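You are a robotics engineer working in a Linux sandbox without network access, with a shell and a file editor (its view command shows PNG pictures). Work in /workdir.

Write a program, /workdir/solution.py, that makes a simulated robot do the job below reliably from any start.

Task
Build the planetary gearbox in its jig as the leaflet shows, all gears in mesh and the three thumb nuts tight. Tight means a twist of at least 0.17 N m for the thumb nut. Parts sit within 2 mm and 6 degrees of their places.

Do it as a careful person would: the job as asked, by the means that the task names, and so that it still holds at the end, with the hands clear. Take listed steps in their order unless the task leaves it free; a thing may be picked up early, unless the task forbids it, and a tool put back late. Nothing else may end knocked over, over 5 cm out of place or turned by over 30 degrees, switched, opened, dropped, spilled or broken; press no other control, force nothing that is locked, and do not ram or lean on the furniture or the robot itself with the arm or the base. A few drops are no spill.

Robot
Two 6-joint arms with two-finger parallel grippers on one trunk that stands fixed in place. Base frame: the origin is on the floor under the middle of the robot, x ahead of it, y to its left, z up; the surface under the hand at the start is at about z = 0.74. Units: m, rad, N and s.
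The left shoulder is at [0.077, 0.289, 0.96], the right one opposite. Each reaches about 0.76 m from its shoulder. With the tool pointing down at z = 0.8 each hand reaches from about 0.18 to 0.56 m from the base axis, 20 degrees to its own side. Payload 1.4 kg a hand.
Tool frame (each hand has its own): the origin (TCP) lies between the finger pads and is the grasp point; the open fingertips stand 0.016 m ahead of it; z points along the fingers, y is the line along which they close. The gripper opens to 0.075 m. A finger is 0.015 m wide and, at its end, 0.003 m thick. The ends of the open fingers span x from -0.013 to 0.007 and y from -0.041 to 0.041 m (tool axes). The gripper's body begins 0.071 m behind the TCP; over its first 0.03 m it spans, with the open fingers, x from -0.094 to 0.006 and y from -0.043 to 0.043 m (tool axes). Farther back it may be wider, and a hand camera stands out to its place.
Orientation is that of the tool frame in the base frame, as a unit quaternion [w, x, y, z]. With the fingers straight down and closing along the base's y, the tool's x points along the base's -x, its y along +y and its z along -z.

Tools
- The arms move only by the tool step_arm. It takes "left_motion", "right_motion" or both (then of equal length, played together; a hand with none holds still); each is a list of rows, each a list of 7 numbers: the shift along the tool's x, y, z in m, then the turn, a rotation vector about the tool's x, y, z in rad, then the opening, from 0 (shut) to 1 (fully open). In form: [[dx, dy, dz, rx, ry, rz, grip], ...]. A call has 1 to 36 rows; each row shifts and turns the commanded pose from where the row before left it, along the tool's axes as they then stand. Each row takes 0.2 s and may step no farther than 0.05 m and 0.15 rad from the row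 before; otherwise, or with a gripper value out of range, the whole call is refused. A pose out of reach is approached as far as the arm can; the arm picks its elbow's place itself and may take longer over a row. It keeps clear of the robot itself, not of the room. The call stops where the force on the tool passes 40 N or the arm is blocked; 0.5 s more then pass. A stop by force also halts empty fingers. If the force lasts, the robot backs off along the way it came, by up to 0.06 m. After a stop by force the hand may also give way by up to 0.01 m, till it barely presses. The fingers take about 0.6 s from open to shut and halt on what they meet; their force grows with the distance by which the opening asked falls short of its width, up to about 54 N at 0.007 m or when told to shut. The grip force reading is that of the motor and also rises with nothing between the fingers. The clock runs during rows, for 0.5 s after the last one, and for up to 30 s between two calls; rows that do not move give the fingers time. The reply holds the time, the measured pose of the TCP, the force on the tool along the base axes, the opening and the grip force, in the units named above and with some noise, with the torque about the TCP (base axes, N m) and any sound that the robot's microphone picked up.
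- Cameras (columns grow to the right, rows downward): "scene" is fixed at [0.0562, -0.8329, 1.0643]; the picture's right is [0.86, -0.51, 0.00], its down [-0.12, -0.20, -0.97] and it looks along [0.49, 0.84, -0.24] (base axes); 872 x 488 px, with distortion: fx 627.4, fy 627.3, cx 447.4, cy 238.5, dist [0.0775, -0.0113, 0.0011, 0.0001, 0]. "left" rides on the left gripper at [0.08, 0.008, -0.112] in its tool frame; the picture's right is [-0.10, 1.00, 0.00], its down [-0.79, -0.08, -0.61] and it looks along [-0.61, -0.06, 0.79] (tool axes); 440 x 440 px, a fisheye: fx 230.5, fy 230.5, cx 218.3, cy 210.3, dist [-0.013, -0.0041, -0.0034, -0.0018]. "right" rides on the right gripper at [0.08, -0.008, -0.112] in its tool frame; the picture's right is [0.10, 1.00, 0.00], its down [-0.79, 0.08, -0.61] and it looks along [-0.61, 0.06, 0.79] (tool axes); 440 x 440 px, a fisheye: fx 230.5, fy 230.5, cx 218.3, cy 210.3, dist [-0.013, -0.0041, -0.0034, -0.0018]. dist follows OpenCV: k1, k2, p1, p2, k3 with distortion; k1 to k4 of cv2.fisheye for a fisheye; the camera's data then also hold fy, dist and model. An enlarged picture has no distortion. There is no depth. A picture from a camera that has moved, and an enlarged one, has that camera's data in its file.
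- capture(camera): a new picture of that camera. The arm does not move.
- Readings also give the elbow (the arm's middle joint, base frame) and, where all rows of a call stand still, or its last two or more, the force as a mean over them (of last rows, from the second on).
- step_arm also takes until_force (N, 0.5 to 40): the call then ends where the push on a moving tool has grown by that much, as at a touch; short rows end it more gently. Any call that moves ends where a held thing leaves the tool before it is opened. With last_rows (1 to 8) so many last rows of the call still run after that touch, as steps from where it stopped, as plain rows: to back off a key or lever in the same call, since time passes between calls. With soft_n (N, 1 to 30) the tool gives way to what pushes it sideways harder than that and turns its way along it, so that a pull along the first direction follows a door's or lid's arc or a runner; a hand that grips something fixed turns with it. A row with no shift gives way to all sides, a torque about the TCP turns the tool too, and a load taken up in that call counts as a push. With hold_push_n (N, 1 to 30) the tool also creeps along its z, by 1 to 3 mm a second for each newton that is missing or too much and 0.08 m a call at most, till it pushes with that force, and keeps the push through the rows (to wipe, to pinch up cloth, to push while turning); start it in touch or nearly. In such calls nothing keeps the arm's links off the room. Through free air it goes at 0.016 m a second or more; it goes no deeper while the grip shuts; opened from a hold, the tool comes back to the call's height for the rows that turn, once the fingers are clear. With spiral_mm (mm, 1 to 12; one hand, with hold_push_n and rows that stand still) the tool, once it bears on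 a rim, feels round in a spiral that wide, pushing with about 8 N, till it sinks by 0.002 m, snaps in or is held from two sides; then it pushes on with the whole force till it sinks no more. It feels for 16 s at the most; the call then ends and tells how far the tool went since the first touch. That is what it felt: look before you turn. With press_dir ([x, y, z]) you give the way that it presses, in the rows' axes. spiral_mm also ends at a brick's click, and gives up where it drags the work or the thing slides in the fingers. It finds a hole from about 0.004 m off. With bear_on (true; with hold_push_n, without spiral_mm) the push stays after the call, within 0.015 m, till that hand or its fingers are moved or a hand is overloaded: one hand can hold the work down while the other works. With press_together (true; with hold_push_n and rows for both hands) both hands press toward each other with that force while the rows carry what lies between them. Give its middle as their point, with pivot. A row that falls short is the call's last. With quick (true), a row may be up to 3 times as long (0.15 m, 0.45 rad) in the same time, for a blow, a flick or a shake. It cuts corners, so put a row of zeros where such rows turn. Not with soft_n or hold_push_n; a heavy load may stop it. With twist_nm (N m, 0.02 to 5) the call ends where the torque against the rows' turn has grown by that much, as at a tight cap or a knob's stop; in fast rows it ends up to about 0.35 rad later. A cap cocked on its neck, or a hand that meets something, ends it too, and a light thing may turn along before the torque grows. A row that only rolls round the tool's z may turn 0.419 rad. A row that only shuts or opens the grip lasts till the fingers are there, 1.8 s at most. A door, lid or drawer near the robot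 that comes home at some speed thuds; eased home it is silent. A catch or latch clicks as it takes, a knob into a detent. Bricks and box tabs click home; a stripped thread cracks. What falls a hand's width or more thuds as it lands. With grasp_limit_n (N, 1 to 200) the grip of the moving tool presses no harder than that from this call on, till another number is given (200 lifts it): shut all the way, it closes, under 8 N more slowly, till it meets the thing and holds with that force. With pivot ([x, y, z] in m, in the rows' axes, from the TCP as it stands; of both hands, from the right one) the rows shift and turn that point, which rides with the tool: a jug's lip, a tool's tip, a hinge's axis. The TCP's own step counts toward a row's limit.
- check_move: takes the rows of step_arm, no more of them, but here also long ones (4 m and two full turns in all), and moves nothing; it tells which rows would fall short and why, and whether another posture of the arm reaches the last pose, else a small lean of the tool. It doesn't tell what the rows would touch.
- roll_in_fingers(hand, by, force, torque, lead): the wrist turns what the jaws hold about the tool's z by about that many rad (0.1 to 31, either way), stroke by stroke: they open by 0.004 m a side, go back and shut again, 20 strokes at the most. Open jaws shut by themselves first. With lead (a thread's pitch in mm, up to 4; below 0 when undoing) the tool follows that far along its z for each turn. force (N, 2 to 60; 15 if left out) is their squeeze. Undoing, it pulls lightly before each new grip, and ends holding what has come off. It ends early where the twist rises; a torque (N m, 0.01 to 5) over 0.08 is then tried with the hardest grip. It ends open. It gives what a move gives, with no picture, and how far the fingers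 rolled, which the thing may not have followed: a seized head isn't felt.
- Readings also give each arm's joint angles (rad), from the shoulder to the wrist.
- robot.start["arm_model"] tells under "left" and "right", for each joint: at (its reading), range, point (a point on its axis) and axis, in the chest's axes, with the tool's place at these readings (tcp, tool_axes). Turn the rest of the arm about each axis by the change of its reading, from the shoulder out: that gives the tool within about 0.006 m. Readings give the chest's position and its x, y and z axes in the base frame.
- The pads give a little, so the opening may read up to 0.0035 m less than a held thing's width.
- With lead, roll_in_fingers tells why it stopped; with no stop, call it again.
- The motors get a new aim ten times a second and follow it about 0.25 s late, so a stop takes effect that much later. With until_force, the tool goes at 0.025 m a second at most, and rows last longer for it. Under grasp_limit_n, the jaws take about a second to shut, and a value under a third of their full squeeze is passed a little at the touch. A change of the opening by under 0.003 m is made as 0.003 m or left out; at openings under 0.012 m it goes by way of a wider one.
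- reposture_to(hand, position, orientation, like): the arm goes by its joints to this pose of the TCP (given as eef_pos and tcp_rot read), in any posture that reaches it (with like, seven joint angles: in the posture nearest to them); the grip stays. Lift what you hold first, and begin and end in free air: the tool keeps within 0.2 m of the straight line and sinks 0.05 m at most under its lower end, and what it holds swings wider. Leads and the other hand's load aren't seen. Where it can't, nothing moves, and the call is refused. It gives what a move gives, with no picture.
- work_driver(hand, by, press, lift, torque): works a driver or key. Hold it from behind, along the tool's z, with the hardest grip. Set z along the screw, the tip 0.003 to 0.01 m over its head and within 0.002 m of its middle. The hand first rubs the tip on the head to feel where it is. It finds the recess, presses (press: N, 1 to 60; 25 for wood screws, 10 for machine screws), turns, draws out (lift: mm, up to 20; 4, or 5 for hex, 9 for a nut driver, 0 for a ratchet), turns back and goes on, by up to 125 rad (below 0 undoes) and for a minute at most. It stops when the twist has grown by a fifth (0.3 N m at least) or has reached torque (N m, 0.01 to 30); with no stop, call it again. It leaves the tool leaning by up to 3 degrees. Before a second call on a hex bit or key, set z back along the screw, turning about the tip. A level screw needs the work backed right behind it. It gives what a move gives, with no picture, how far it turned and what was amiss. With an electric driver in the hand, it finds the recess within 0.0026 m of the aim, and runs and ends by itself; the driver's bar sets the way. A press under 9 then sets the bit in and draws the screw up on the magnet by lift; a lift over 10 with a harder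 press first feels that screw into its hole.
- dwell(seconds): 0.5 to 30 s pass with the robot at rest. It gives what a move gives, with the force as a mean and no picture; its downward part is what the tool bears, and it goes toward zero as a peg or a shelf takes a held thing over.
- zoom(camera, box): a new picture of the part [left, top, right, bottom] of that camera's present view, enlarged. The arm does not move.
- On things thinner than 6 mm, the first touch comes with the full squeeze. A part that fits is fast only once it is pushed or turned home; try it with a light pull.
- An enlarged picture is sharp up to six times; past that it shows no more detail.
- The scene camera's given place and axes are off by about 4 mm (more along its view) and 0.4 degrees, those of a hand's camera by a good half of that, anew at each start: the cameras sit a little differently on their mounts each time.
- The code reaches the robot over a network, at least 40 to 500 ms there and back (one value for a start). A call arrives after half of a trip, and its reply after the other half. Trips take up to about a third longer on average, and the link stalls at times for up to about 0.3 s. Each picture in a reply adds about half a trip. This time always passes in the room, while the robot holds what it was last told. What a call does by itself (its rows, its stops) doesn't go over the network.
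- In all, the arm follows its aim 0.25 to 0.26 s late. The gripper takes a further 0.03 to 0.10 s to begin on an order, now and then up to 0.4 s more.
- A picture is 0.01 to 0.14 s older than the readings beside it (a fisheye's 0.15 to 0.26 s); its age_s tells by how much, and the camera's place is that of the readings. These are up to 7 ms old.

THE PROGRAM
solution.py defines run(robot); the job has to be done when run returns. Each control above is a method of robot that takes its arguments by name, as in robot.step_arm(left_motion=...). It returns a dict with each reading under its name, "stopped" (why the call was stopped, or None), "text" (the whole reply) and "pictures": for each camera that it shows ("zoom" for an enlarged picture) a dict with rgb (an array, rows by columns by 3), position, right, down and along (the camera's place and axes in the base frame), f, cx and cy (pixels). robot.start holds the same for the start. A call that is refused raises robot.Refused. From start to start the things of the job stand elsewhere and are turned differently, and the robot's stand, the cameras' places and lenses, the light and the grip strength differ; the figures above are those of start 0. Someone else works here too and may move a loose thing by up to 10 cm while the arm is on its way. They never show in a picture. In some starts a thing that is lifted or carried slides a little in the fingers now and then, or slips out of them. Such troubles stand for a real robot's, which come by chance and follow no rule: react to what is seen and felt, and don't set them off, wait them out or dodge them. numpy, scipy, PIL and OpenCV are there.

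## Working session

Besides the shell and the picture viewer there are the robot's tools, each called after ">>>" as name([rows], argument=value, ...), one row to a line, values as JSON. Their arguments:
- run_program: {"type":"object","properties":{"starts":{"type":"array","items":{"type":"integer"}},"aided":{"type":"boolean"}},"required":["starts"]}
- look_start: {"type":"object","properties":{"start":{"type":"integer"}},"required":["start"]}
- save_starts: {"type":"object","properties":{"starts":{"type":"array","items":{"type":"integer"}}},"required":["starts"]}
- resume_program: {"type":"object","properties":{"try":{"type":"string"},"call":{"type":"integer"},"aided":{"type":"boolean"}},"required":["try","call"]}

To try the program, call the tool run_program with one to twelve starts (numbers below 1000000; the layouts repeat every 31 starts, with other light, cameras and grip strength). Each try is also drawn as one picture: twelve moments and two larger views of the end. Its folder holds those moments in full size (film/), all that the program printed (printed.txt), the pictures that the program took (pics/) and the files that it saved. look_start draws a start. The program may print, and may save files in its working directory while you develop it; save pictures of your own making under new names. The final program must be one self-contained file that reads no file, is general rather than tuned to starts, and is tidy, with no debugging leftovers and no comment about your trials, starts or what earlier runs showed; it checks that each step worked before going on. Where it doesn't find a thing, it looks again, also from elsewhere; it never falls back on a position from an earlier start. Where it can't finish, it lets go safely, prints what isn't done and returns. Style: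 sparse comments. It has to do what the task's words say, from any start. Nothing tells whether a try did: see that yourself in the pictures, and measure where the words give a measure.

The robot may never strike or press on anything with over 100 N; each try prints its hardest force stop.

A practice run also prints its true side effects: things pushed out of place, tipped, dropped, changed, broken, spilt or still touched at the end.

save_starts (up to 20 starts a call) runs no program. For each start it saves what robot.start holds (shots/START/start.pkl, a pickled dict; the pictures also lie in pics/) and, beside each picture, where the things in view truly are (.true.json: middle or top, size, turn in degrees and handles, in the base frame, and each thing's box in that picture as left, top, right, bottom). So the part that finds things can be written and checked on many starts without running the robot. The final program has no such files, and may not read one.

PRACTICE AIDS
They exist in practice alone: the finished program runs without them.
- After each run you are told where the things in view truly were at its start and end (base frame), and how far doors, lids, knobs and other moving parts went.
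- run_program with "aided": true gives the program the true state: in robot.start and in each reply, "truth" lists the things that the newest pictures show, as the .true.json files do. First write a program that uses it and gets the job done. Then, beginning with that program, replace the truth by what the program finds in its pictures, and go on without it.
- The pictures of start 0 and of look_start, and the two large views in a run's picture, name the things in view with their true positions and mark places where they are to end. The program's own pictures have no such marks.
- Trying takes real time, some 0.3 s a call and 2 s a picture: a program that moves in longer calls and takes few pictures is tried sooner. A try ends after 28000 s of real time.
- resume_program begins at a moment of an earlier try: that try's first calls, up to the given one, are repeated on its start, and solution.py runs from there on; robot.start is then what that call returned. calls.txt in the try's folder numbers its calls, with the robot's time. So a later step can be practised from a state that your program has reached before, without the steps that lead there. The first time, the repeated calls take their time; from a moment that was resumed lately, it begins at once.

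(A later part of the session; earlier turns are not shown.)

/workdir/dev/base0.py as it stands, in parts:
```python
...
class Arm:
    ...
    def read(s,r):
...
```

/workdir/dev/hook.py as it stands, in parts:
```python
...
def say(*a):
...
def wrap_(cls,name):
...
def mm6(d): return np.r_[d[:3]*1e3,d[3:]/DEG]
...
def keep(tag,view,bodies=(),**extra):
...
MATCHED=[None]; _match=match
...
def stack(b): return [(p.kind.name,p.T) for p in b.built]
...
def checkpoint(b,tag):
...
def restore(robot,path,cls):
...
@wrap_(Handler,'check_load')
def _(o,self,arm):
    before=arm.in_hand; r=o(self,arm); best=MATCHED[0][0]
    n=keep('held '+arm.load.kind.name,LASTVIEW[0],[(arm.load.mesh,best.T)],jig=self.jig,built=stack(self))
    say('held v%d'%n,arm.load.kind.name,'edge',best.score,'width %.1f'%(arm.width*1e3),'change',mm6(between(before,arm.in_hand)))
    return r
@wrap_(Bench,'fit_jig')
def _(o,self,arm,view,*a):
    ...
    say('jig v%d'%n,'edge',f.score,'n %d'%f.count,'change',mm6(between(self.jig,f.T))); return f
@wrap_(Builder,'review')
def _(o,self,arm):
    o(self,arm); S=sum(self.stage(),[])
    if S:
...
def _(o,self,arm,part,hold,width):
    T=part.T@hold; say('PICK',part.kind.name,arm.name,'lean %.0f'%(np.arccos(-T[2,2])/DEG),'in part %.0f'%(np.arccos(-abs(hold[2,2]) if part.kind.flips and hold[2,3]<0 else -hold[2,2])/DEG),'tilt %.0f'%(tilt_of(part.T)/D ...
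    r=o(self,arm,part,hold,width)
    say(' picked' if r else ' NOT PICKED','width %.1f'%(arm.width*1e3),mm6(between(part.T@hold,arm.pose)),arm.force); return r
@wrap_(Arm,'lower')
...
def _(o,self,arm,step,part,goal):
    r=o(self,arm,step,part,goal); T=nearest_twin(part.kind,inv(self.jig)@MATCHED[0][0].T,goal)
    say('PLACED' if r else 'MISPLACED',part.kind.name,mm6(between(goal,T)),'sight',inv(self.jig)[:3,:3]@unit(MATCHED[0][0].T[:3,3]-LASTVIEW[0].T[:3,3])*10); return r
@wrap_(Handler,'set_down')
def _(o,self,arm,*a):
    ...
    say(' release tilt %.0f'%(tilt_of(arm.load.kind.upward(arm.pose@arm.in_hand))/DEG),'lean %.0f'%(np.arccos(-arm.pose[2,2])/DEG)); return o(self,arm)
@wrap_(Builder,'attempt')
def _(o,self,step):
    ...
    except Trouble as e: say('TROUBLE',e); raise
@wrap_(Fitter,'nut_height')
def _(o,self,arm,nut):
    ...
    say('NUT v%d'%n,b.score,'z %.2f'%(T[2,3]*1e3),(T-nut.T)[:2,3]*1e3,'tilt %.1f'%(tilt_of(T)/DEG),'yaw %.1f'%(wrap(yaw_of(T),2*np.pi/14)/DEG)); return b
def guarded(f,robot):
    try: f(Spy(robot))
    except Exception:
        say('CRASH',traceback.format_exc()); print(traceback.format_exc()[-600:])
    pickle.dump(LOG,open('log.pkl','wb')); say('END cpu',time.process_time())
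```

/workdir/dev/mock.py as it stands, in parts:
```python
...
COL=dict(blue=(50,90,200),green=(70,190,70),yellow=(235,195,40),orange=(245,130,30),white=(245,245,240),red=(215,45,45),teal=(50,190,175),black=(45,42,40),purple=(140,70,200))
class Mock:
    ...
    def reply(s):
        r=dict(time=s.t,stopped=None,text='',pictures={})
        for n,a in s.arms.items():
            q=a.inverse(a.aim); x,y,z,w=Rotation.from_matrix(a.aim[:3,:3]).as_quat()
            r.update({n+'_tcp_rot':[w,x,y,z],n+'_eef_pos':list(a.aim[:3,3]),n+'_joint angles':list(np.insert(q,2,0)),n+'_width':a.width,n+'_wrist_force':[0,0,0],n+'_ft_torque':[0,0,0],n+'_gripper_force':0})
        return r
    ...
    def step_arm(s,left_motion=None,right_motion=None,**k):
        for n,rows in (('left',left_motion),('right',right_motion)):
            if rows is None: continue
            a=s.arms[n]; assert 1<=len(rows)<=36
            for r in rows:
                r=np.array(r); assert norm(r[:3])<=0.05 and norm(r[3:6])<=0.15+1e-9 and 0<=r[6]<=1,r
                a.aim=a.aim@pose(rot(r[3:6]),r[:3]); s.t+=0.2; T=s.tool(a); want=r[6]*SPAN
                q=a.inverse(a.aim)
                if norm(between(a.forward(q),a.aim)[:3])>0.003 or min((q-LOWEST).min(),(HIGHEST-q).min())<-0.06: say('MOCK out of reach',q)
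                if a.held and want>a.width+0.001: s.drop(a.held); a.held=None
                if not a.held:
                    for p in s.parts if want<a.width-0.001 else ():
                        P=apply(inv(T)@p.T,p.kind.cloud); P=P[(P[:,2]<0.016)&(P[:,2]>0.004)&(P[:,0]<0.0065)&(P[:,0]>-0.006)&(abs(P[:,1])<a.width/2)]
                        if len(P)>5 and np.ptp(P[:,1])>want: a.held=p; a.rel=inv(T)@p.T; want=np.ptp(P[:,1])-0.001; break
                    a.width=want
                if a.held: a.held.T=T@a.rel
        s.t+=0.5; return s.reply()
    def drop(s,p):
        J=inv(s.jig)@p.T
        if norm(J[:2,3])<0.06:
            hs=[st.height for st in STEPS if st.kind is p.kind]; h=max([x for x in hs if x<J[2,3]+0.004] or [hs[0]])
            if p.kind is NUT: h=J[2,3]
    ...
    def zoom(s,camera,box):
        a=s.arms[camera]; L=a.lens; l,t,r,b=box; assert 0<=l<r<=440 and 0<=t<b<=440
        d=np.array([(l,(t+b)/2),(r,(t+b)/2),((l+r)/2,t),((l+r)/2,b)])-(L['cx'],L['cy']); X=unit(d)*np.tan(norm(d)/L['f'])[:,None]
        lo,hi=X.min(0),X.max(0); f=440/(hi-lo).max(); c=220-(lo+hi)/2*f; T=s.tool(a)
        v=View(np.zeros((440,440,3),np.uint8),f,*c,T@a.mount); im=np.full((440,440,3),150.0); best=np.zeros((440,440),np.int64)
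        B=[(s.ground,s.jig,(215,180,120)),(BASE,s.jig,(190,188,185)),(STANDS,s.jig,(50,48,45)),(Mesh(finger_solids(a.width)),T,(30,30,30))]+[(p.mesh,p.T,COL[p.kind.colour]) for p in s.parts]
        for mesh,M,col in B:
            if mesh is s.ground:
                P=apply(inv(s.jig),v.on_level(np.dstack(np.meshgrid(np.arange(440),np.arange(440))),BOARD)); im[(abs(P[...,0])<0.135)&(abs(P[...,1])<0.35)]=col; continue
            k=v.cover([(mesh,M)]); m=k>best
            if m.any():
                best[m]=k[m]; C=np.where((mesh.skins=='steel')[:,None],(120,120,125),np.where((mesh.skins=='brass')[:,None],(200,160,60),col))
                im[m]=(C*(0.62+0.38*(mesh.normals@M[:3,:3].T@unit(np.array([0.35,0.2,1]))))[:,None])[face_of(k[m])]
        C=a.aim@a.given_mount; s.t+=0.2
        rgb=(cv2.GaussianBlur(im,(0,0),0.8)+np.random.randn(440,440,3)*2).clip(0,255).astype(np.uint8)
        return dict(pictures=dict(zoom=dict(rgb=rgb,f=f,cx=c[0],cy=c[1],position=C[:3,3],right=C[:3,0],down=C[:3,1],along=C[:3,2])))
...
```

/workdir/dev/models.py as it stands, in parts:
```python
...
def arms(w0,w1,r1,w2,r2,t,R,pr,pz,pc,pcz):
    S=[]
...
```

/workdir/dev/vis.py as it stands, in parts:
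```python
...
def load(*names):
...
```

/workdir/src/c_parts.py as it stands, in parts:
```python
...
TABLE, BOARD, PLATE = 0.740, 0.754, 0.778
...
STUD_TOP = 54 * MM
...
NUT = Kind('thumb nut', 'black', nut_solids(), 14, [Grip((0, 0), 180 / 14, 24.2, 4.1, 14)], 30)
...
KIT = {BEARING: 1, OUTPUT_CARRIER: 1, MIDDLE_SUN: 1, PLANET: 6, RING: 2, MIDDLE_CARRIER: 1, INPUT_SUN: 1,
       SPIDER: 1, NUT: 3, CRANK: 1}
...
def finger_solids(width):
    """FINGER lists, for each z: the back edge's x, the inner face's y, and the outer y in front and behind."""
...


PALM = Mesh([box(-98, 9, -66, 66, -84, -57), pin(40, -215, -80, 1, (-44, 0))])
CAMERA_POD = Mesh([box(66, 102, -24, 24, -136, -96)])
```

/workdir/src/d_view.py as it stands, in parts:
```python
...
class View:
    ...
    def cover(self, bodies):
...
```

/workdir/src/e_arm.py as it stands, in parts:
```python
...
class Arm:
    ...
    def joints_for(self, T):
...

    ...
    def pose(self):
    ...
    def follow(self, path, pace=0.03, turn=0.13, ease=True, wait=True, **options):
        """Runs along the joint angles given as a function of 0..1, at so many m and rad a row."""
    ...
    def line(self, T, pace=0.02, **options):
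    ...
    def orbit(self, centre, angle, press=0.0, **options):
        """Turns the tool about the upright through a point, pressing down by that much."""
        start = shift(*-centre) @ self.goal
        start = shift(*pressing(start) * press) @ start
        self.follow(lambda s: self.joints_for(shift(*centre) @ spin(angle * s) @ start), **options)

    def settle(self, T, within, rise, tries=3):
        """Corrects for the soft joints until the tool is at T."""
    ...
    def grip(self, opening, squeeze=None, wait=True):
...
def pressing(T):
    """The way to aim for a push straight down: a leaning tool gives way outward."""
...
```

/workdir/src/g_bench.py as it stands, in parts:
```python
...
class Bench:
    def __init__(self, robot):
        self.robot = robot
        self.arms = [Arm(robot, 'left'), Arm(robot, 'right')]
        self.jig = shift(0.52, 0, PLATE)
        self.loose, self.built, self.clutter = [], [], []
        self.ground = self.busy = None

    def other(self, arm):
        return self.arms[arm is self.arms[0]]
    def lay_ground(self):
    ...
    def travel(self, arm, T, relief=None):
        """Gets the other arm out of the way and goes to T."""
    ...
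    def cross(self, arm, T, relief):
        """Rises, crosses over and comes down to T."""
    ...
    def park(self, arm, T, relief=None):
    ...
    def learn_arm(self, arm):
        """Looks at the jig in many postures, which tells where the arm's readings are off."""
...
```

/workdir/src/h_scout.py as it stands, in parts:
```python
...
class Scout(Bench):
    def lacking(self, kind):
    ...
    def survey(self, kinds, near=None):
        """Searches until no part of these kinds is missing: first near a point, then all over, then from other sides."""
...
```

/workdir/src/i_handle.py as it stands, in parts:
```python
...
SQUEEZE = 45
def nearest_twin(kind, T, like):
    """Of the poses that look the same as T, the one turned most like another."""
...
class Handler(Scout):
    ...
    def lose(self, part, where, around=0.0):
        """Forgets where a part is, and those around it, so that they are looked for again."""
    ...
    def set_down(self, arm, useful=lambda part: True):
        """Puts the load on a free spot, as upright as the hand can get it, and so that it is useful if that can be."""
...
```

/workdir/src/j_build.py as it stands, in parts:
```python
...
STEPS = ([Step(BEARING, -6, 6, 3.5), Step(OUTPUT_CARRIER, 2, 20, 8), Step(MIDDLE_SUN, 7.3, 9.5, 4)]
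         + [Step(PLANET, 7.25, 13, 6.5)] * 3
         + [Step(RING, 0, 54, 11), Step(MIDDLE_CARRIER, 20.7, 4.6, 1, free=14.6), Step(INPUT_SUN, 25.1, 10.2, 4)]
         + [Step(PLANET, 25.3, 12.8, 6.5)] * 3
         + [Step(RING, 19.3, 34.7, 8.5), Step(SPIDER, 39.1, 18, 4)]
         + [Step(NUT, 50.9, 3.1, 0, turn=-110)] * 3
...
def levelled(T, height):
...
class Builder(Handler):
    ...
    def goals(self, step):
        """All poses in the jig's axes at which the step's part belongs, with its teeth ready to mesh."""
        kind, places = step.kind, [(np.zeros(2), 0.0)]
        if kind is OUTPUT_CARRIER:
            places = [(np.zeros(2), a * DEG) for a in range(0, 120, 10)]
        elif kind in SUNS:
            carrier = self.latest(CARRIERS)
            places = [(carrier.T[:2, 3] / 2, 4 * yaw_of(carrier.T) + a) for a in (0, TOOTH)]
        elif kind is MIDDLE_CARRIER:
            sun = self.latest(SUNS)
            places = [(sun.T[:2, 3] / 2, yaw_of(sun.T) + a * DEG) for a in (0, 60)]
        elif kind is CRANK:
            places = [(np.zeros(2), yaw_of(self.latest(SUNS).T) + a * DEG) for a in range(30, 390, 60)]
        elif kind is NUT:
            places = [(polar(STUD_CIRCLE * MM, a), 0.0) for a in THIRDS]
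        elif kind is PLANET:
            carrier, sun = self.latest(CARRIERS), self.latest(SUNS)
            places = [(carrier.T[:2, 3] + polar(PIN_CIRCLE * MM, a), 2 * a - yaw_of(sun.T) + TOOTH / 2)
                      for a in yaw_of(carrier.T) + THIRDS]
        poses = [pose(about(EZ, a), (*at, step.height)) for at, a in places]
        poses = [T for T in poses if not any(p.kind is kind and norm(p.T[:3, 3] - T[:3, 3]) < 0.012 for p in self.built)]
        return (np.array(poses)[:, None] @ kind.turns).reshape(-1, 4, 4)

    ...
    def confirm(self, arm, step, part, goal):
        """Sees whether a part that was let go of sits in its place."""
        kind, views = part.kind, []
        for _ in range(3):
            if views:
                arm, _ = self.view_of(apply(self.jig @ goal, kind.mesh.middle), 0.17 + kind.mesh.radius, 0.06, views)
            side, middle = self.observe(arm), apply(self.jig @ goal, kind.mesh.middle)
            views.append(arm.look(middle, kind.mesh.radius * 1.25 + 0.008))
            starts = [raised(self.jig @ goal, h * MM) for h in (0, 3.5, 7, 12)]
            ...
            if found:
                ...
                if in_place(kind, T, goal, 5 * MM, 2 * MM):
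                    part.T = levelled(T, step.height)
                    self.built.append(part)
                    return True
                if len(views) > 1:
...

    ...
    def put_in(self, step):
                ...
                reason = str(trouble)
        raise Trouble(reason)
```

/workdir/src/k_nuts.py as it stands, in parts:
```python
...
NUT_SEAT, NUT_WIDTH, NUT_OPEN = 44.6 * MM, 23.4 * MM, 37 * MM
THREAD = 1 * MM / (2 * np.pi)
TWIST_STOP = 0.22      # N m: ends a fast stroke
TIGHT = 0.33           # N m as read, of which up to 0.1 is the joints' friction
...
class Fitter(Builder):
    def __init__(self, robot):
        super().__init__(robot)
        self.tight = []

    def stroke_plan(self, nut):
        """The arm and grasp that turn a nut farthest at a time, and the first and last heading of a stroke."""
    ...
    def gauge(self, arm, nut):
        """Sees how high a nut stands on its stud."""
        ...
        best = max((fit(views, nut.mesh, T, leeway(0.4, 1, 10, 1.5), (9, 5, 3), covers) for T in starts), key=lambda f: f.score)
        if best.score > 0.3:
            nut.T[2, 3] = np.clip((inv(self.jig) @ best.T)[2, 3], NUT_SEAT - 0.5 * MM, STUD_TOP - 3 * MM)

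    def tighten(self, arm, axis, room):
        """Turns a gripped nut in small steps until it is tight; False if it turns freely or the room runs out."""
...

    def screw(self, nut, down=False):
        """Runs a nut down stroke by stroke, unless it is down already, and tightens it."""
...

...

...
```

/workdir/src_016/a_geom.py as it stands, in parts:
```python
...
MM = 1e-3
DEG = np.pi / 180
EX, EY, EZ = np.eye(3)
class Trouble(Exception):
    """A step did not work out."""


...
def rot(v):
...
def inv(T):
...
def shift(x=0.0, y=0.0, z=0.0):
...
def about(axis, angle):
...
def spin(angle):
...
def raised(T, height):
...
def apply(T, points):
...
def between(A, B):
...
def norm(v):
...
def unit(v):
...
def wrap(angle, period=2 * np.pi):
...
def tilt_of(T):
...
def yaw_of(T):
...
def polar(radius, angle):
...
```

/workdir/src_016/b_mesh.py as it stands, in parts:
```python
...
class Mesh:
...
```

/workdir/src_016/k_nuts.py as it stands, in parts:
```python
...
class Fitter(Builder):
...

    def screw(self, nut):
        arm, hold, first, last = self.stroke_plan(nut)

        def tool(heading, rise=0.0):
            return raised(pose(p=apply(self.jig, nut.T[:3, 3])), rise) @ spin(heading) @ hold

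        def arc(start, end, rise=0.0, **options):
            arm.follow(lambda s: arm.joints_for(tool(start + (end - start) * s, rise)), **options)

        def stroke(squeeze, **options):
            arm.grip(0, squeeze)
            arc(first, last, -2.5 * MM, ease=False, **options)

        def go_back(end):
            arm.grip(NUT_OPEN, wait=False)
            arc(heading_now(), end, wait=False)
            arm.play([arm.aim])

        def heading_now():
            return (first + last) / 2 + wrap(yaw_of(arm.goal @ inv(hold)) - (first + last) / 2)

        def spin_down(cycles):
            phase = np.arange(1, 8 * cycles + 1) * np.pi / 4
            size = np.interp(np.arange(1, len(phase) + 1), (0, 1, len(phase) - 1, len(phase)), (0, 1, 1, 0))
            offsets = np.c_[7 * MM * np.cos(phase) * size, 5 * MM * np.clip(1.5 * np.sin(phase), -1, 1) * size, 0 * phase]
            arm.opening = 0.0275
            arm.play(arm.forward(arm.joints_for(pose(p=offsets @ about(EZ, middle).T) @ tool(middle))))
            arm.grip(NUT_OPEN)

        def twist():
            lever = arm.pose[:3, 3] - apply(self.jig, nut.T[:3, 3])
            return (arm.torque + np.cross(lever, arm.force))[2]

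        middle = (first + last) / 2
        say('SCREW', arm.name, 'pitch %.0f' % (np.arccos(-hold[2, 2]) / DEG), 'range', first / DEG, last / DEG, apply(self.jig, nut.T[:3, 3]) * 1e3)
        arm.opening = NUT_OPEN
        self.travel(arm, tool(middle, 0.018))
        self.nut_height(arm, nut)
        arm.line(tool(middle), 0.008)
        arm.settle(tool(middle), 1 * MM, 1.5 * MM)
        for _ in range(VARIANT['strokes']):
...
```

```bash
cd /workdir && python - <<'EOF'
def sub(path, old, new):
    s=open(path).read()
    assert s.count(old)==1, (path, s.count(old), old)
    open(path,'w').write(s.replace(old,new))
sub('src/a_geom.py','''    """A step did not work out."""
''','''    """A try did not work out."""


class Defeat(Exception):
    """There is no point in trying again."""
''')
sub('src/e_arm.py','''        start = shift(*-centre) @ self.goal
        start = shift(*pressing(start) * press) @ start
        self.follow(lambda s: self.joints_for(shift(*centre) @ spin(angle * s) @ start), **options)
''','''        if press:
            self.line(shift(*pressing(self.goal) * press) @ self.goal, ease=False, wait=False)
        start = shift(*-centre) @ self.goal
        self.follow(lambda s: self.joints_for(shift(*centre) @ spin(angle * s) @ start), **options)
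''')
P='src/j_build.py'
sub(P,"places = [(carrier.T[:2, 3] + polar(","places = [(carrier.T[:2, 3] / 2 + polar(")
sub(P,"                    part.T = levelled(T, step.height)\n","                    part.T = levelled(goal if kind is NUT else T, step.height)\n")
sub(P,"        raise Trouble(reason)\n","        raise Defeat(reason)\n")
s=open('src/k_nuts.py').read()
s=s[:s.index('    def screw(')]
s=s.replace("self.tight = []","self.due, self.strokes = [], 0")
s=s.replace('''        if best.score > 0.3:
            nut.T[2, 3] = np.clip((inv(self.jig) @ best.T)[2, 3], NUT_SEAT - 0.5 * MM, STUD_TOP - 3 * MM)
''','''        if best.score > 0.3:
            nut.T[2, 3] = np.clip((inv(self.jig) @ best.T)[2, 3], NUT_SEAT - 0.5 * MM, STUD_TOP - 3 * MM)
        return best.score > 0.3
''')
s+='''    def screw(self, nut):
        """Runs a nut down stroke by stroke and tightens it."""
        arm, hold, first, last = self.stroke_plan(nut)
        middle, down = (first + last) / 2, nut.T[2, 3] < NUT_SEAT + 1 * MM

        def axis():
            return apply(self.jig, nut.T[:3, 3])

        def tool(heading):
            return pose(about(EZ, heading), axis()) @ hold

        def heading():
            return middle + wrap(yaw_of(arm.goal @ inv(hold)) - middle)

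        start = min(first, middle + 30 * DEG) if down else first
        arm.opening = NUT_OPEN
        self.travel(arm, raised(tool(start), 0.018))
        while self.strokes < 130:
            self.strokes += 1
            seen, height = self.gauge(arm, nut), nut.T[2, 3] - NUT_SEAT
            arm.line(tool(start), 0.008, ease=False, until_force=15)
            arm.settle(tool(start), 0.8 * MM, 1.2 * MM)
            arm.grip(0, SQUEEZE)
            if abs(arm.width - NUT_WIDTH) > 3 * MM:
                self.let_go(arm)
                if height > 4.5 * MM and not seen:
                    self.due = []
                    self.lose(nut, axis())
                raise Trouble('a thumb nut cannot be gripped')
            if down and height < 2 * MM and self.tighten(arm, axis(), start - last):
                return self.let_go(arm)
            press = (4 if height > 5 * MM else 1.5) * MM
            arm.orbit(axis(), last - heading(), press, turn=0.145, ease=False, twist_nm=TWIST_STOP)
            nut.T[2, 3] -= 0.8 * THREAD * (start - heading())
            down = bool(arm.stopped) and height < 2.5 * MM
            start = min(first, max(heading(), middle) + 30 * DEG) if down else first
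            arm.grip(NUT_OPEN, wait=False)
            arm.line(tool(heading()), ease=False, wait=False)
            arm.orbit(axis(), start - heading(), turn=0.145)
        self.let_go(arm)
        raise Defeat('a thumb nut does not get tight')

    @staticmethod
    def let_go(arm):
        arm.grip(NUT_OPEN, wait=False)
        arm.line(raised(arm.goal, 0.03), 0.012)

    def attempt(self, step):
        """A nut's step is done once the nut is tight; after the last one, the others are tried again."""
        if not self.due:
            if not super().attempt(step):
                return False
            nuts = [p for p in self.built if p.kind is NUT] if step.kind is NUT else []
            self.due = nuts[::-1] if len(nuts) == KIT[NUT] else nuts[-1:]
        while self.due:
            self.screw(self.due[0])
            self.due.pop(0)
        return True


# ---------------------------------------------------------------- the job

def stand_back(fitter):
    """Puts down whatever is held and takes both hands away."""
    for arm in sorted(fitter.arms, key=lambda arm: arm is not fitter.busy):
        for _ in range(3):
            try:
                if arm.load:
                    fitter.set_down(arm)
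                fitter.park(arm, arm.home)
            except Trouble as trouble:
                print('While standing back: %s.' % trouble)


def run(robot):
    fitter, left = Fitter(robot), list(STEPS)
    try:
        for arm in fitter.arms:
            fitter.learn_arm(arm)
        fitter.survey(KIT)
        while left:
            fitter.put_in(left[0])
            left.pop(0)
        print('The gearbox is built and its thumb nuts are tight.')
    except (Trouble, Defeat) as trouble:
        print('Stopped: %s. Not done: %s.' % (trouble, ', '.join(step.kind.name for step in left)))
    stand_back(fitter)
'''
open('src/k_nuts.py','w').write(s)
sub('src/g_bench.py',"        self.ground = self.busy = None\n","        self.busy = None\n        self.lay_ground()\n")

P='dev/hook.py'
sub(P,'''def _(o,self,arm):
    before=arm.in_hand; r=o(self,arm); best=MATCHED[0][0]
    n=keep('held '+arm.load.kind.name,LASTVIEW[0],[(arm.load.mesh,best.T)],jig=self.jig,built=stack(self))
    say('held v%d'%n,arm.load.kind.name,'edge',best.score,'width %.1f'%(arm.width*1e3),'change',mm6(between(before,arm.in_hand)))
    return r
''','''def _(o,self,arm,side=None):
    before=arm.in_hand; r=o(self,arm,side); best=MATCHED[0][0]
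    n=keep('held '+arm.load.kind.name,LASTVIEW[0],[(arm.load.mesh,best.T)],jig=self.jig,built=stack(self))
    say('held v%d'%n,arm.load.kind.name,'edge',best.score,'width %.1f'%(arm.width*1e3),'change',mm6(between(before,arm.in_hand)))
    return r
FITS=[]; _fit=fit
def fit(*a):
    f=_fit(*a); FITS.append(f); del FITS[:-8]; return f
_ranged=ranged
def ranged(view,side,mesh,T,cover):
    R=_ranged(view,side,mesh,T,cover); best=max(FITS[-5:],key=lambda f:f.score-8*norm((f.T-T)[:3,3]))
    sight,other=(unit(apply(T,mesh.middle)-v.T[:3,3]) for v in (view,side)); d=apply(best.T,mesh.middle)-apply(T,mesh.middle)
    n=keep('side',side,[(mesh,best.T)],mono=T,cover=cover.astype(np.float16),eye=view.T)
    say(' ranged v%d'%n,'no' if R is T else 'by %.1f'%((R-T)[:3,3]@sight*1e3),'edge',best.score,'n %d'%best.count,'miss %.1f'%(d@unit(np.cross(sight,other))*1e3),'angle %.0f'%(np.arccos(sight@other)/DEG)); return R
@wrap_(Bench,'observe')
def _(o,self,arm):
    r=o(self,arm)
    if not r: say(' NO SIDE VIEW')
    return r
@wrap_(Builder,'on_course')
def _(o,self,arm,target):
    r=o(self,arm,target); say(' on course' if r else ' OFF COURSE',mm6(between(target,nearest_twin(arm.load.kind,inv(self.jig)@arm.pose@arm.in_hand,target)))); return r
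@wrap_(Arm,'approach')
def _(o,self,T):
    c=CALLS[0]; o(self,T); say(' approach',mm6(between(T,self.pose)),'calls',CALLS[0]-c)
@wrap_(Arm,'orbit')
def _(o,self,centre,angle,*a,**k):
    y=self.pose; o(self,centre,angle,*a,**k)
    if angle<0: say(' orbit %.0f got %.0f'%(angle/DEG,wrap(yaw_of(self.pose@inv(y))-angle)/DEG+angle/DEG),mm6(between(self.goal,self.pose))[:3],'F',self.force,'twist %.3f'%(self.torque+np.cross(self.pose[:3,3]-centre,self.force))[2],'w %.1f'%(self.width*1e3))
@wrap_(Fitter,'tighten')
def _(o,self,*a):
    r=o(self,*a); say('TIGHT' if r else 'NOT TIGHT'); return r
@wrap_(Fitter,'stroke_plan')
def _(o,self,nut):
    r=o(self,nut); say('SCREW',r[0].name,'pitch %.0f'%(np.arccos(-r[1][2,2])/DEG),'range %.0f %.0f'%(r[2]/DEG,r[3]/DEG),nut.T[:3,3]*1e3); return r
''')
sub(P,'''@wrap_(Builder,'review')
def _(o,self,arm):
    o(self,arm); S=''','''@wrap_(Builder,'review')
def _(o,self,arm,side):
    o(self,arm,side); S=''')
sub(P,'''    r=o(self,arm,step,part,goal); T=nearest_twin(part.kind,inv(self.jig)@MATCHED[0][0].T,goal)
    say('PLACED' if r else 'MISPLACED',part.kind.name,mm6(between(goal,T)),'sight',inv(self.jig)[:3,:3]@unit(MATCHED[0][0].T[:3,3]-LASTVIEW[0].T[:3,3])*10); return r
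''','''    r=o(self,arm,step,part,goal); T=nearest_twin(part.kind,inv(self.jig)@PLACED[0],goal)
    say('PLACED' if r else 'MISPLACED',part.kind.name,mm6(between(goal,T))); return r
PLACED=[None]
@wrap_(Handler,'placed')
def _(o,*a):
    PLACED[0]=o(*a); return PLACED[0]
''')
sub(P,'''@wrap_(Builder,'attempt')''','''@wrap_(Fitter,'attempt')''')
s=open(P).read()
i=s.index("@wrap_(Fitter,'nut_height')"); j=s.index('def guarded')
s=s[:i]+'''@wrap_(Fitter,'gauge')
def _(o,self,arm,nut):
    r=o(self,arm,nut); b=max(FITS[-6:],key=lambda f:f.score); n=keep('nut',LASTVIEW[0],[(NUT.mesh,b.T)],jig=self.jig); T=inv(self.jig)@b.T
    say('NUT v%d'%n,b.score,'z %.2f'%(T[2,3]*1e3),(T-nut.T)[:2,3]*1e3,'tilt %.1f'%(tilt_of(T)/DEG),'jig',self.jig[:2,3]*1e3); return r
@wrap_(Builder,'put_in')
def _(o,self,step):
    i=len(self.built); say('=== STEP',i,step.kind.name); o(self,step); checkpoint(self,str(i))
@wrap_(Scout,'survey')
def _(o,self,kinds,near=None):
    say('SURVEY',[k.name for k in kinds] if kinds is not KIT else 'all'); o(self,kinds,near); say('lacking',[(k.name,self.lacking(k)) for k in KIT if self.lacking(k)])
    if kinds is KIT: checkpoint(self,'s')
real_run=run
'''+s[j:]
s=s.replace("    r=o(self,arm,part,hold,width)\n    say(' picked'","    try: r=o(self,arm,part,hold,width)\n    except Trouble: say(' NOT PICKED','width %.1f'%(arm.width*1e3)); raise\n    say(' picked'")
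open(P,'w').write(s)
EOF
cat > dev/exp9.py <<'EOF'
def main(robot):
    if 'MOCK_STATE' not in os.environ: return real_run(robot)
    b=restore(robot,'',Fitter)
    for step in STEPS[len(b.built):int(os.environ.get('UPTO',99))]: b.put_in(step)
    stand_back(b)
def run(robot): guarded(main,robot)
EOF
python - <<'EOF'
s=open('/workdir/dev/mock.py').read()
s=s.replace("+[(p.mesh,p.T,COL[p.kind.colour]) for p in s.parts]","+[(p.mesh,p.T,COL[p.kind.colour]) for p in s.parts]+[(m,s.tool(o),(30,30,30)) for o in s.arms.values() if o is not a for m in (Mesh(finger_solids(o.width)),PALM,CAMERA_POD)]")
s=s.replace("""                a.aim=a.aim@pose(rot(r[3:6]),r[:3]); s.t+=0.2;""","""                a.aim=a.aim@pose(rot(r[3:6]),r[:3]); s.t+=0.2;""")
s=s.replace("""                if a.held: a.held.T=T@a.rel
""","""                if a.held:
                    old=a.held.T; a.held.T=T@a.rel; J=inv(s.jig)@old
                    if a.held.kind is NUT and J[2,3]<0.0512 and J[2,3]>0.04 and norm(J[:2,3])<0.06:
                        d=wrap(yaw_of(a.held.T)-yaw_of(old)); z=getattr(a.held,'z',0.0509)+d*THREAD; a.held.z=z; a.held.T[:3,3]=old[:3,3]; a.held.T[2,3]=PLATE+min(z,0.0509); s.tw=max(0,(NUT_SEAT-z)/THREAD*0.46)
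                        if 'twist_nm' in k and s.tw>k['twist_nm'] and d<-0.01: s.t+=0.5; r=s.reply(); r['stopped']='twist'; return r
""")
s=s.replace("n+'_ft_torque':[0,0,0]","n+'_ft_torque':[0,0,getattr(s,'tw',0)+0.04]")
open('/workdir/dev/mock.py','w').write(s)
EOF
dev/build.sh dev/hook.py dev/exp9.py && (time OMP_NUM_THREADS=1 python dev/mock.py runs/016_start2/state_s.pkl a) > /tmp/a.log 2>&1 &
sleep 240; cat /tmp/a.log; sed -E 's/^\[ *([0-9]+)\.[0-9] #([0-9]+) r([0-9]+)\]/\1 r\3/' mock/a/trace.txt | head -70 | cut -c1-150
```

```text
/workdir/solution.py:2077: RuntimeWarning: overflow encountered in cast
  n=keep('side',side,[(mesh,best.T)],mono=T,cover=cover.astype(np.float16),eye=view.T)
done 1028.000000000079 144.285090065

real	2m24.855s
user	2m23.619s
sys	0m0.759s
0 r0 === STEP 0 bearing
0 r0 PICK bearing right lean 13 in part 14 tilt 1 w 28.00 slack 0.84
6 r1 identify v1 bearing OK edge 0.69 col 1.00 n 919 tilt 1 [-30.6 -290.7 -20.9] low 752.8
9 r1  lower [0.0 0.0 17.0 -0.0 -0.0 0.0] -> [0.0 0.0 0.0 0.0 -0.0 0.0] F [0.0 0.0 0.0]
9 r1  picked width 26.9 [0.0 0.0 0.0 0.0 -0.0 0.0] [0.0 0.0 0.0]
9 r1  goal [0.0 0.0 -6.0 -15.0] drop 1.72 lean 14 slack 0.71
13 r1 jig v2 edge 0.78 n 546 change [0.0 0.0 0.0 0.0 -0.0 -0.0]
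13 r1 jig v3 edge 0.81 n 648 change [-0.0 -0.0 -0.0 -0.0 -0.0 0.0]
13 r2  ranged v4 by -0.3 edge 0.69 n 43 miss -0.1 angle 77
13 r2 held v5 bearing edge 0.66 width 26.9 change [-0.2 0.0 0.4 -0.0 0.0 -0.0]
13 r2  goal [0.0 0.0 -6.0 -15.0] drop 1.36 lean 14 slack 0.71
16 r2  approach [-0.0 0.0 1.5 0.0 -0.0 -0.0] calls 3
17 r2  lower [0.0 0.0 6.1 0.0 -0.0 -0.0] -> [0.0 -0.0 -0.0 -0.0 0.0 -0.0] F [0.0 0.0 0.0]
17 r2 jig v6 edge 0.85 n 479 change [-0.0 -0.0 0.0 0.0 0.0 -0.0]
17 r2 jig v7 edge 0.83 n 588 change [-0.0 -0.0 -0.0 -0.0 -0.0 0.0]
17 r3  ranged v8 no edge 0.43 n 18 miss -0.0 angle 76
17 r3 held v9 bearing edge 0.63 width 26.9 change [-0.2 0.0 0.2 0.0 -0.0 0.1]
17 r3  on course [0.0 0.1 -0.2 0.0 -0.0 -0.1]
18 r3  lower [0.0 0.0 -0.2 0.0 -0.0 -0.1] -> [0.0 0.0 -0.0 0.0 -0.0 0.0] F [0.0 0.0 0.0]
18 r3  release tilt 0 lean 14
20 r3 jig v10 edge 0.78 n 621 change [0.0 0.0 -0.0 -0.0 0.0 0.0]
20 r3 jig v11 edge 0.79 n 709 change [-0.0 -0.0 0.0 -0.0 -0.0 -0.0]
20 r4 identify v12 bearing OK edge 0.64 col 1.00 n 818 tilt 0 [-0.1 -0.1 -2.2] low 771.8
20 r4  ranged v13 by -0.2 edge 0.64 n 130 miss -0.2 angle 72
20 r4 PLACED bearing [-0.2 -0.2 0.0 -0.0 -0.0 -5.0]
20 r4 CHECKPOINT 0 102
20 r4 === STEP 1 output carrier
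20 r4 PICK output carrier right lean 14 in part 14 tilt 0 w 47.60 slack 0.81
24 r6 identify v14 output carrier OK edge 0.78 col 0.91 n 467 tilt 0 [73.4 -149.0 1.8] low 754.4
27 r6  lower [-0.0 0.0 17.0 -0.0 0.0 -0.0] -> [-0.0 0.0 0.0 0.0 -0.0 -0.0] F [0.0 0.0 0.0]
27 r6  picked width 46.5 [-0.0 0.0 0.0 0.0 -0.0 -0.0] [0.0 0.0 0.0]
27 r6  goal [0.0 0.0 2.0 40.0] drop 0.00 lean 14 slack 0.73
31 r6 jig v15 edge 0.85 n 550 change [-0.0 -0.0 0.0 -0.0 -0.0 -0.0]
31 r6 jig v16 edge 0.82 n 659 change [-0.0 -0.0 -0.0 -0.0 -0.0 -0.0]
31 r7  ranged v17 by -0.1 edge 0.74 n 119 miss -0.0 angle 77
31 r7 held v18 output carrier edge 0.80 width 46.5 change [0.2 -0.0 -0.3 0.0 -0.1 -0.0]
31 r7  goal [0.0 0.0 2.0 40.0] drop 0.00 lean 14 slack 0.73
34 r7  approach [-0.0 -0.0 1.5 0.0 -0.0 -0.0] calls 3
35 r7  lower [-0.0 -0.0 12.5 0.0 -0.0 -0.0] -> [-0.0 -0.0 -0.0 -0.0 -0.0 0.0] F [0.0 0.0 0.0]
35 r7 jig v19 edge 0.86 n 522 change [0.0 -0.0 -0.0 0.0 -0.0 -0.0]
35 r7 jig v20 edge 0.83 n 636 change [-0.0 -0.0 -0.0 -0.0 0.0 0.0]
35 r7  ranged v21 by -0.1 edge 0.72 n 94 miss -0.0 angle 75
35 r8 held v22 output carrier edge 0.80 width 46.5 change [-0.0 0.0 0.1 0.0 0.0 0.0]
35 r8  on course [-0.1 -0.1 -0.0 -0.0 0.0 -0.0]
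37 r8  lower [-0.1 -0.1 9.0 -0.0 0.0 -0.0] -> [-0.0 -0.0 -0.0 -0.0 0.0 0.0] F [0.0 0.0 0.0]
37 r8  release tilt 0 lean 14
39 r8 jig v23 edge 0.83 n 569 change [-0.0 -0.0 0.0 -0.0 0.0 0.0]
39 r8 jig v24 edge 0.81 n 665 change [-0.0 -0.0 -0.0 -0.0 -0.0 -0.0]
39 r9 identify v25 output carrier OK edge 0.83 col 0.98 n 386 tilt 0 [0.0 0.0 7.2] low 760.0
39 r9  ranged v26 by -0.1 edge 0.77 n 158 miss -0.0 angle 71
39 r9 PLACED output carrier [0.0 0.0 -0.0 -0.0 0.0 0.0]
39 r9 CHECKPOINT 1 123
39 r9 === STEP 2 middle sun
39 r9 PICK middle sun right lean 7 in part 119 tilt 126 w 26.50 slack 0.76
43 r11 identify v27 middle sun OK edge 0.53 col 0.98 n 708 tilt 126 [-165.4 -94.7 -25.0] low 740.4
46 r11  lower [0.0 -0.0 17.0 -0.0 0.0 -0.0] -> [0.0 0.0 0.0 0.0 -0.0 -0.0] F [0.0 0.0 0.0]
46 r11  picked width 25.3 [0.0 0.0 0.0 0.0 -0.0 -0.0] [0.0 0.0 0.0]
46 r11 SET DOWN middle sun
48 r11 held v28 middle sun edge 0.50 width 25.3 change [0.2 0.0 -0.2 -0.1 0.2 -0.2]
53 r12 held v29 middle sun edge 0.47 width 25.3 change [0.0 0.0 -0.0 -0.0 0.0 -0.0]
55 r12  lower [0.0 0.0 15.0 -0.0 -0.0 -0.0] -> [0.0 0.0 -0.0 -0.0 0.0 -0.0] F [0.0 0.0 0.0]
55 r12  release tilt 88 lean 31
57 r13 identify v30 middle sun OK edge 0.48 col 0.98 n 600 tilt 88 [-20.1 -260.0 -11.7] low 752.8
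57 r13 PICK middle sun right lean 39 in part 49 tilt 88 w 26.50 slack 0.22
62 r14 identify v31 middle sun OK edge 0.49 col 0.93 n 810 tilt 88 [-20.0 -260.1 -13.1] low 751.4
64 r14  lower [0.0 0.0 17.0 0.0 -0.0 -0.0] -> [-0.0 0.0 0.0 0.0 -0.0 -0.0] F [0.0 0.0 0.0]
65 r14  picked width 25.2 [-0.0 0.0 0.0 0.0 -0.0 -0.0] [0.0 0.0 0.0]
65 r14  goal [0.0 0.0 7.3 10.1] drop 2.35 lean 49 slack 0.58
71 r15 jig v32 edge 0.64 n 335 change [-0.0 0.0 -0.0 -0.0 0.0 0.0]
71 r15 jig v33 edge 0.82 n 651 change [0.0 -0.0 0.0 -0.0 -0.0 -0.0]
```

```bash
cd /workdir; ls; wc -l src/*.py dev/hook.py dev/exp9.py; grep -n -E "TROUBLE|CRASH|MOCK|===|TIGHT|lacking|MISPLACED|OFF COURSE|NO SIDE" mock/a/trace.txt | head -80
```

```text
dev
mock
pics
runs
shots
solution.py
src
src_016
start0
   113 src/a_geom.py
    96 src/b_mesh.py
   156 src/c_parts.py
   230 src/d_view.py
   128 src/dd_find.py
   240 src/e_arm.py
   102 src/f_space.py
   191 src/g_bench.py
   110 src/h_scout.py
   185 src/i_handle.py
   289 src/j_build.py
   149 src/k_nuts.py
   174 dev/hook.py
     6 dev/exp9.py
  2169 total
1:[   0.5 #80 r0] === STEP 0 bearing
27:[  20.9 #102 r4] === STEP 1 output carrier
53:[  39.2 #123 r9] === STEP 2 middle sun
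90:[  79.3 #157 r18] === STEP 3 planet
117:[ 108.2 #181 r23] === STEP 4 planet
144:[ 131.8 #204 r29] === STEP 5 planet
171:[ 151.9 #226 r34] === STEP 6 ring
202:[ 174.1 #253 r41] === STEP 7 middle carrier
229:[ 198.5 #276 r47] === STEP 8 input sun
266:[ 243.4 #311 r57] === STEP 9 planet
293:[ 269.7 #335 r62] === STEP 10 planet
320:[ 294.3 #358 r67] === STEP 11 planet
347:[ 328.7 #383 r72] === STEP 12 ring
378:[ 355.2 #411 r80] === STEP 13 spider
405:[ 378.2 #434 r85] === STEP 14 thumb nut
483:[ 568.3 #542 r101] TIGHT
485:[ 570.2 #543 r101] === STEP 15 thumb nut
563:[ 763.8 #652 r116] TIGHT
565:[ 765.7 #653 r116] === STEP 16 thumb nut
663:[ 983.4 #798 r134] TIGHT
670:[ 992.2 #807 r135] TIGHT
677:[1000.4 #816 r136] TIGHT
679:[1002.3 #817 r136] === STEP 17 crank
```

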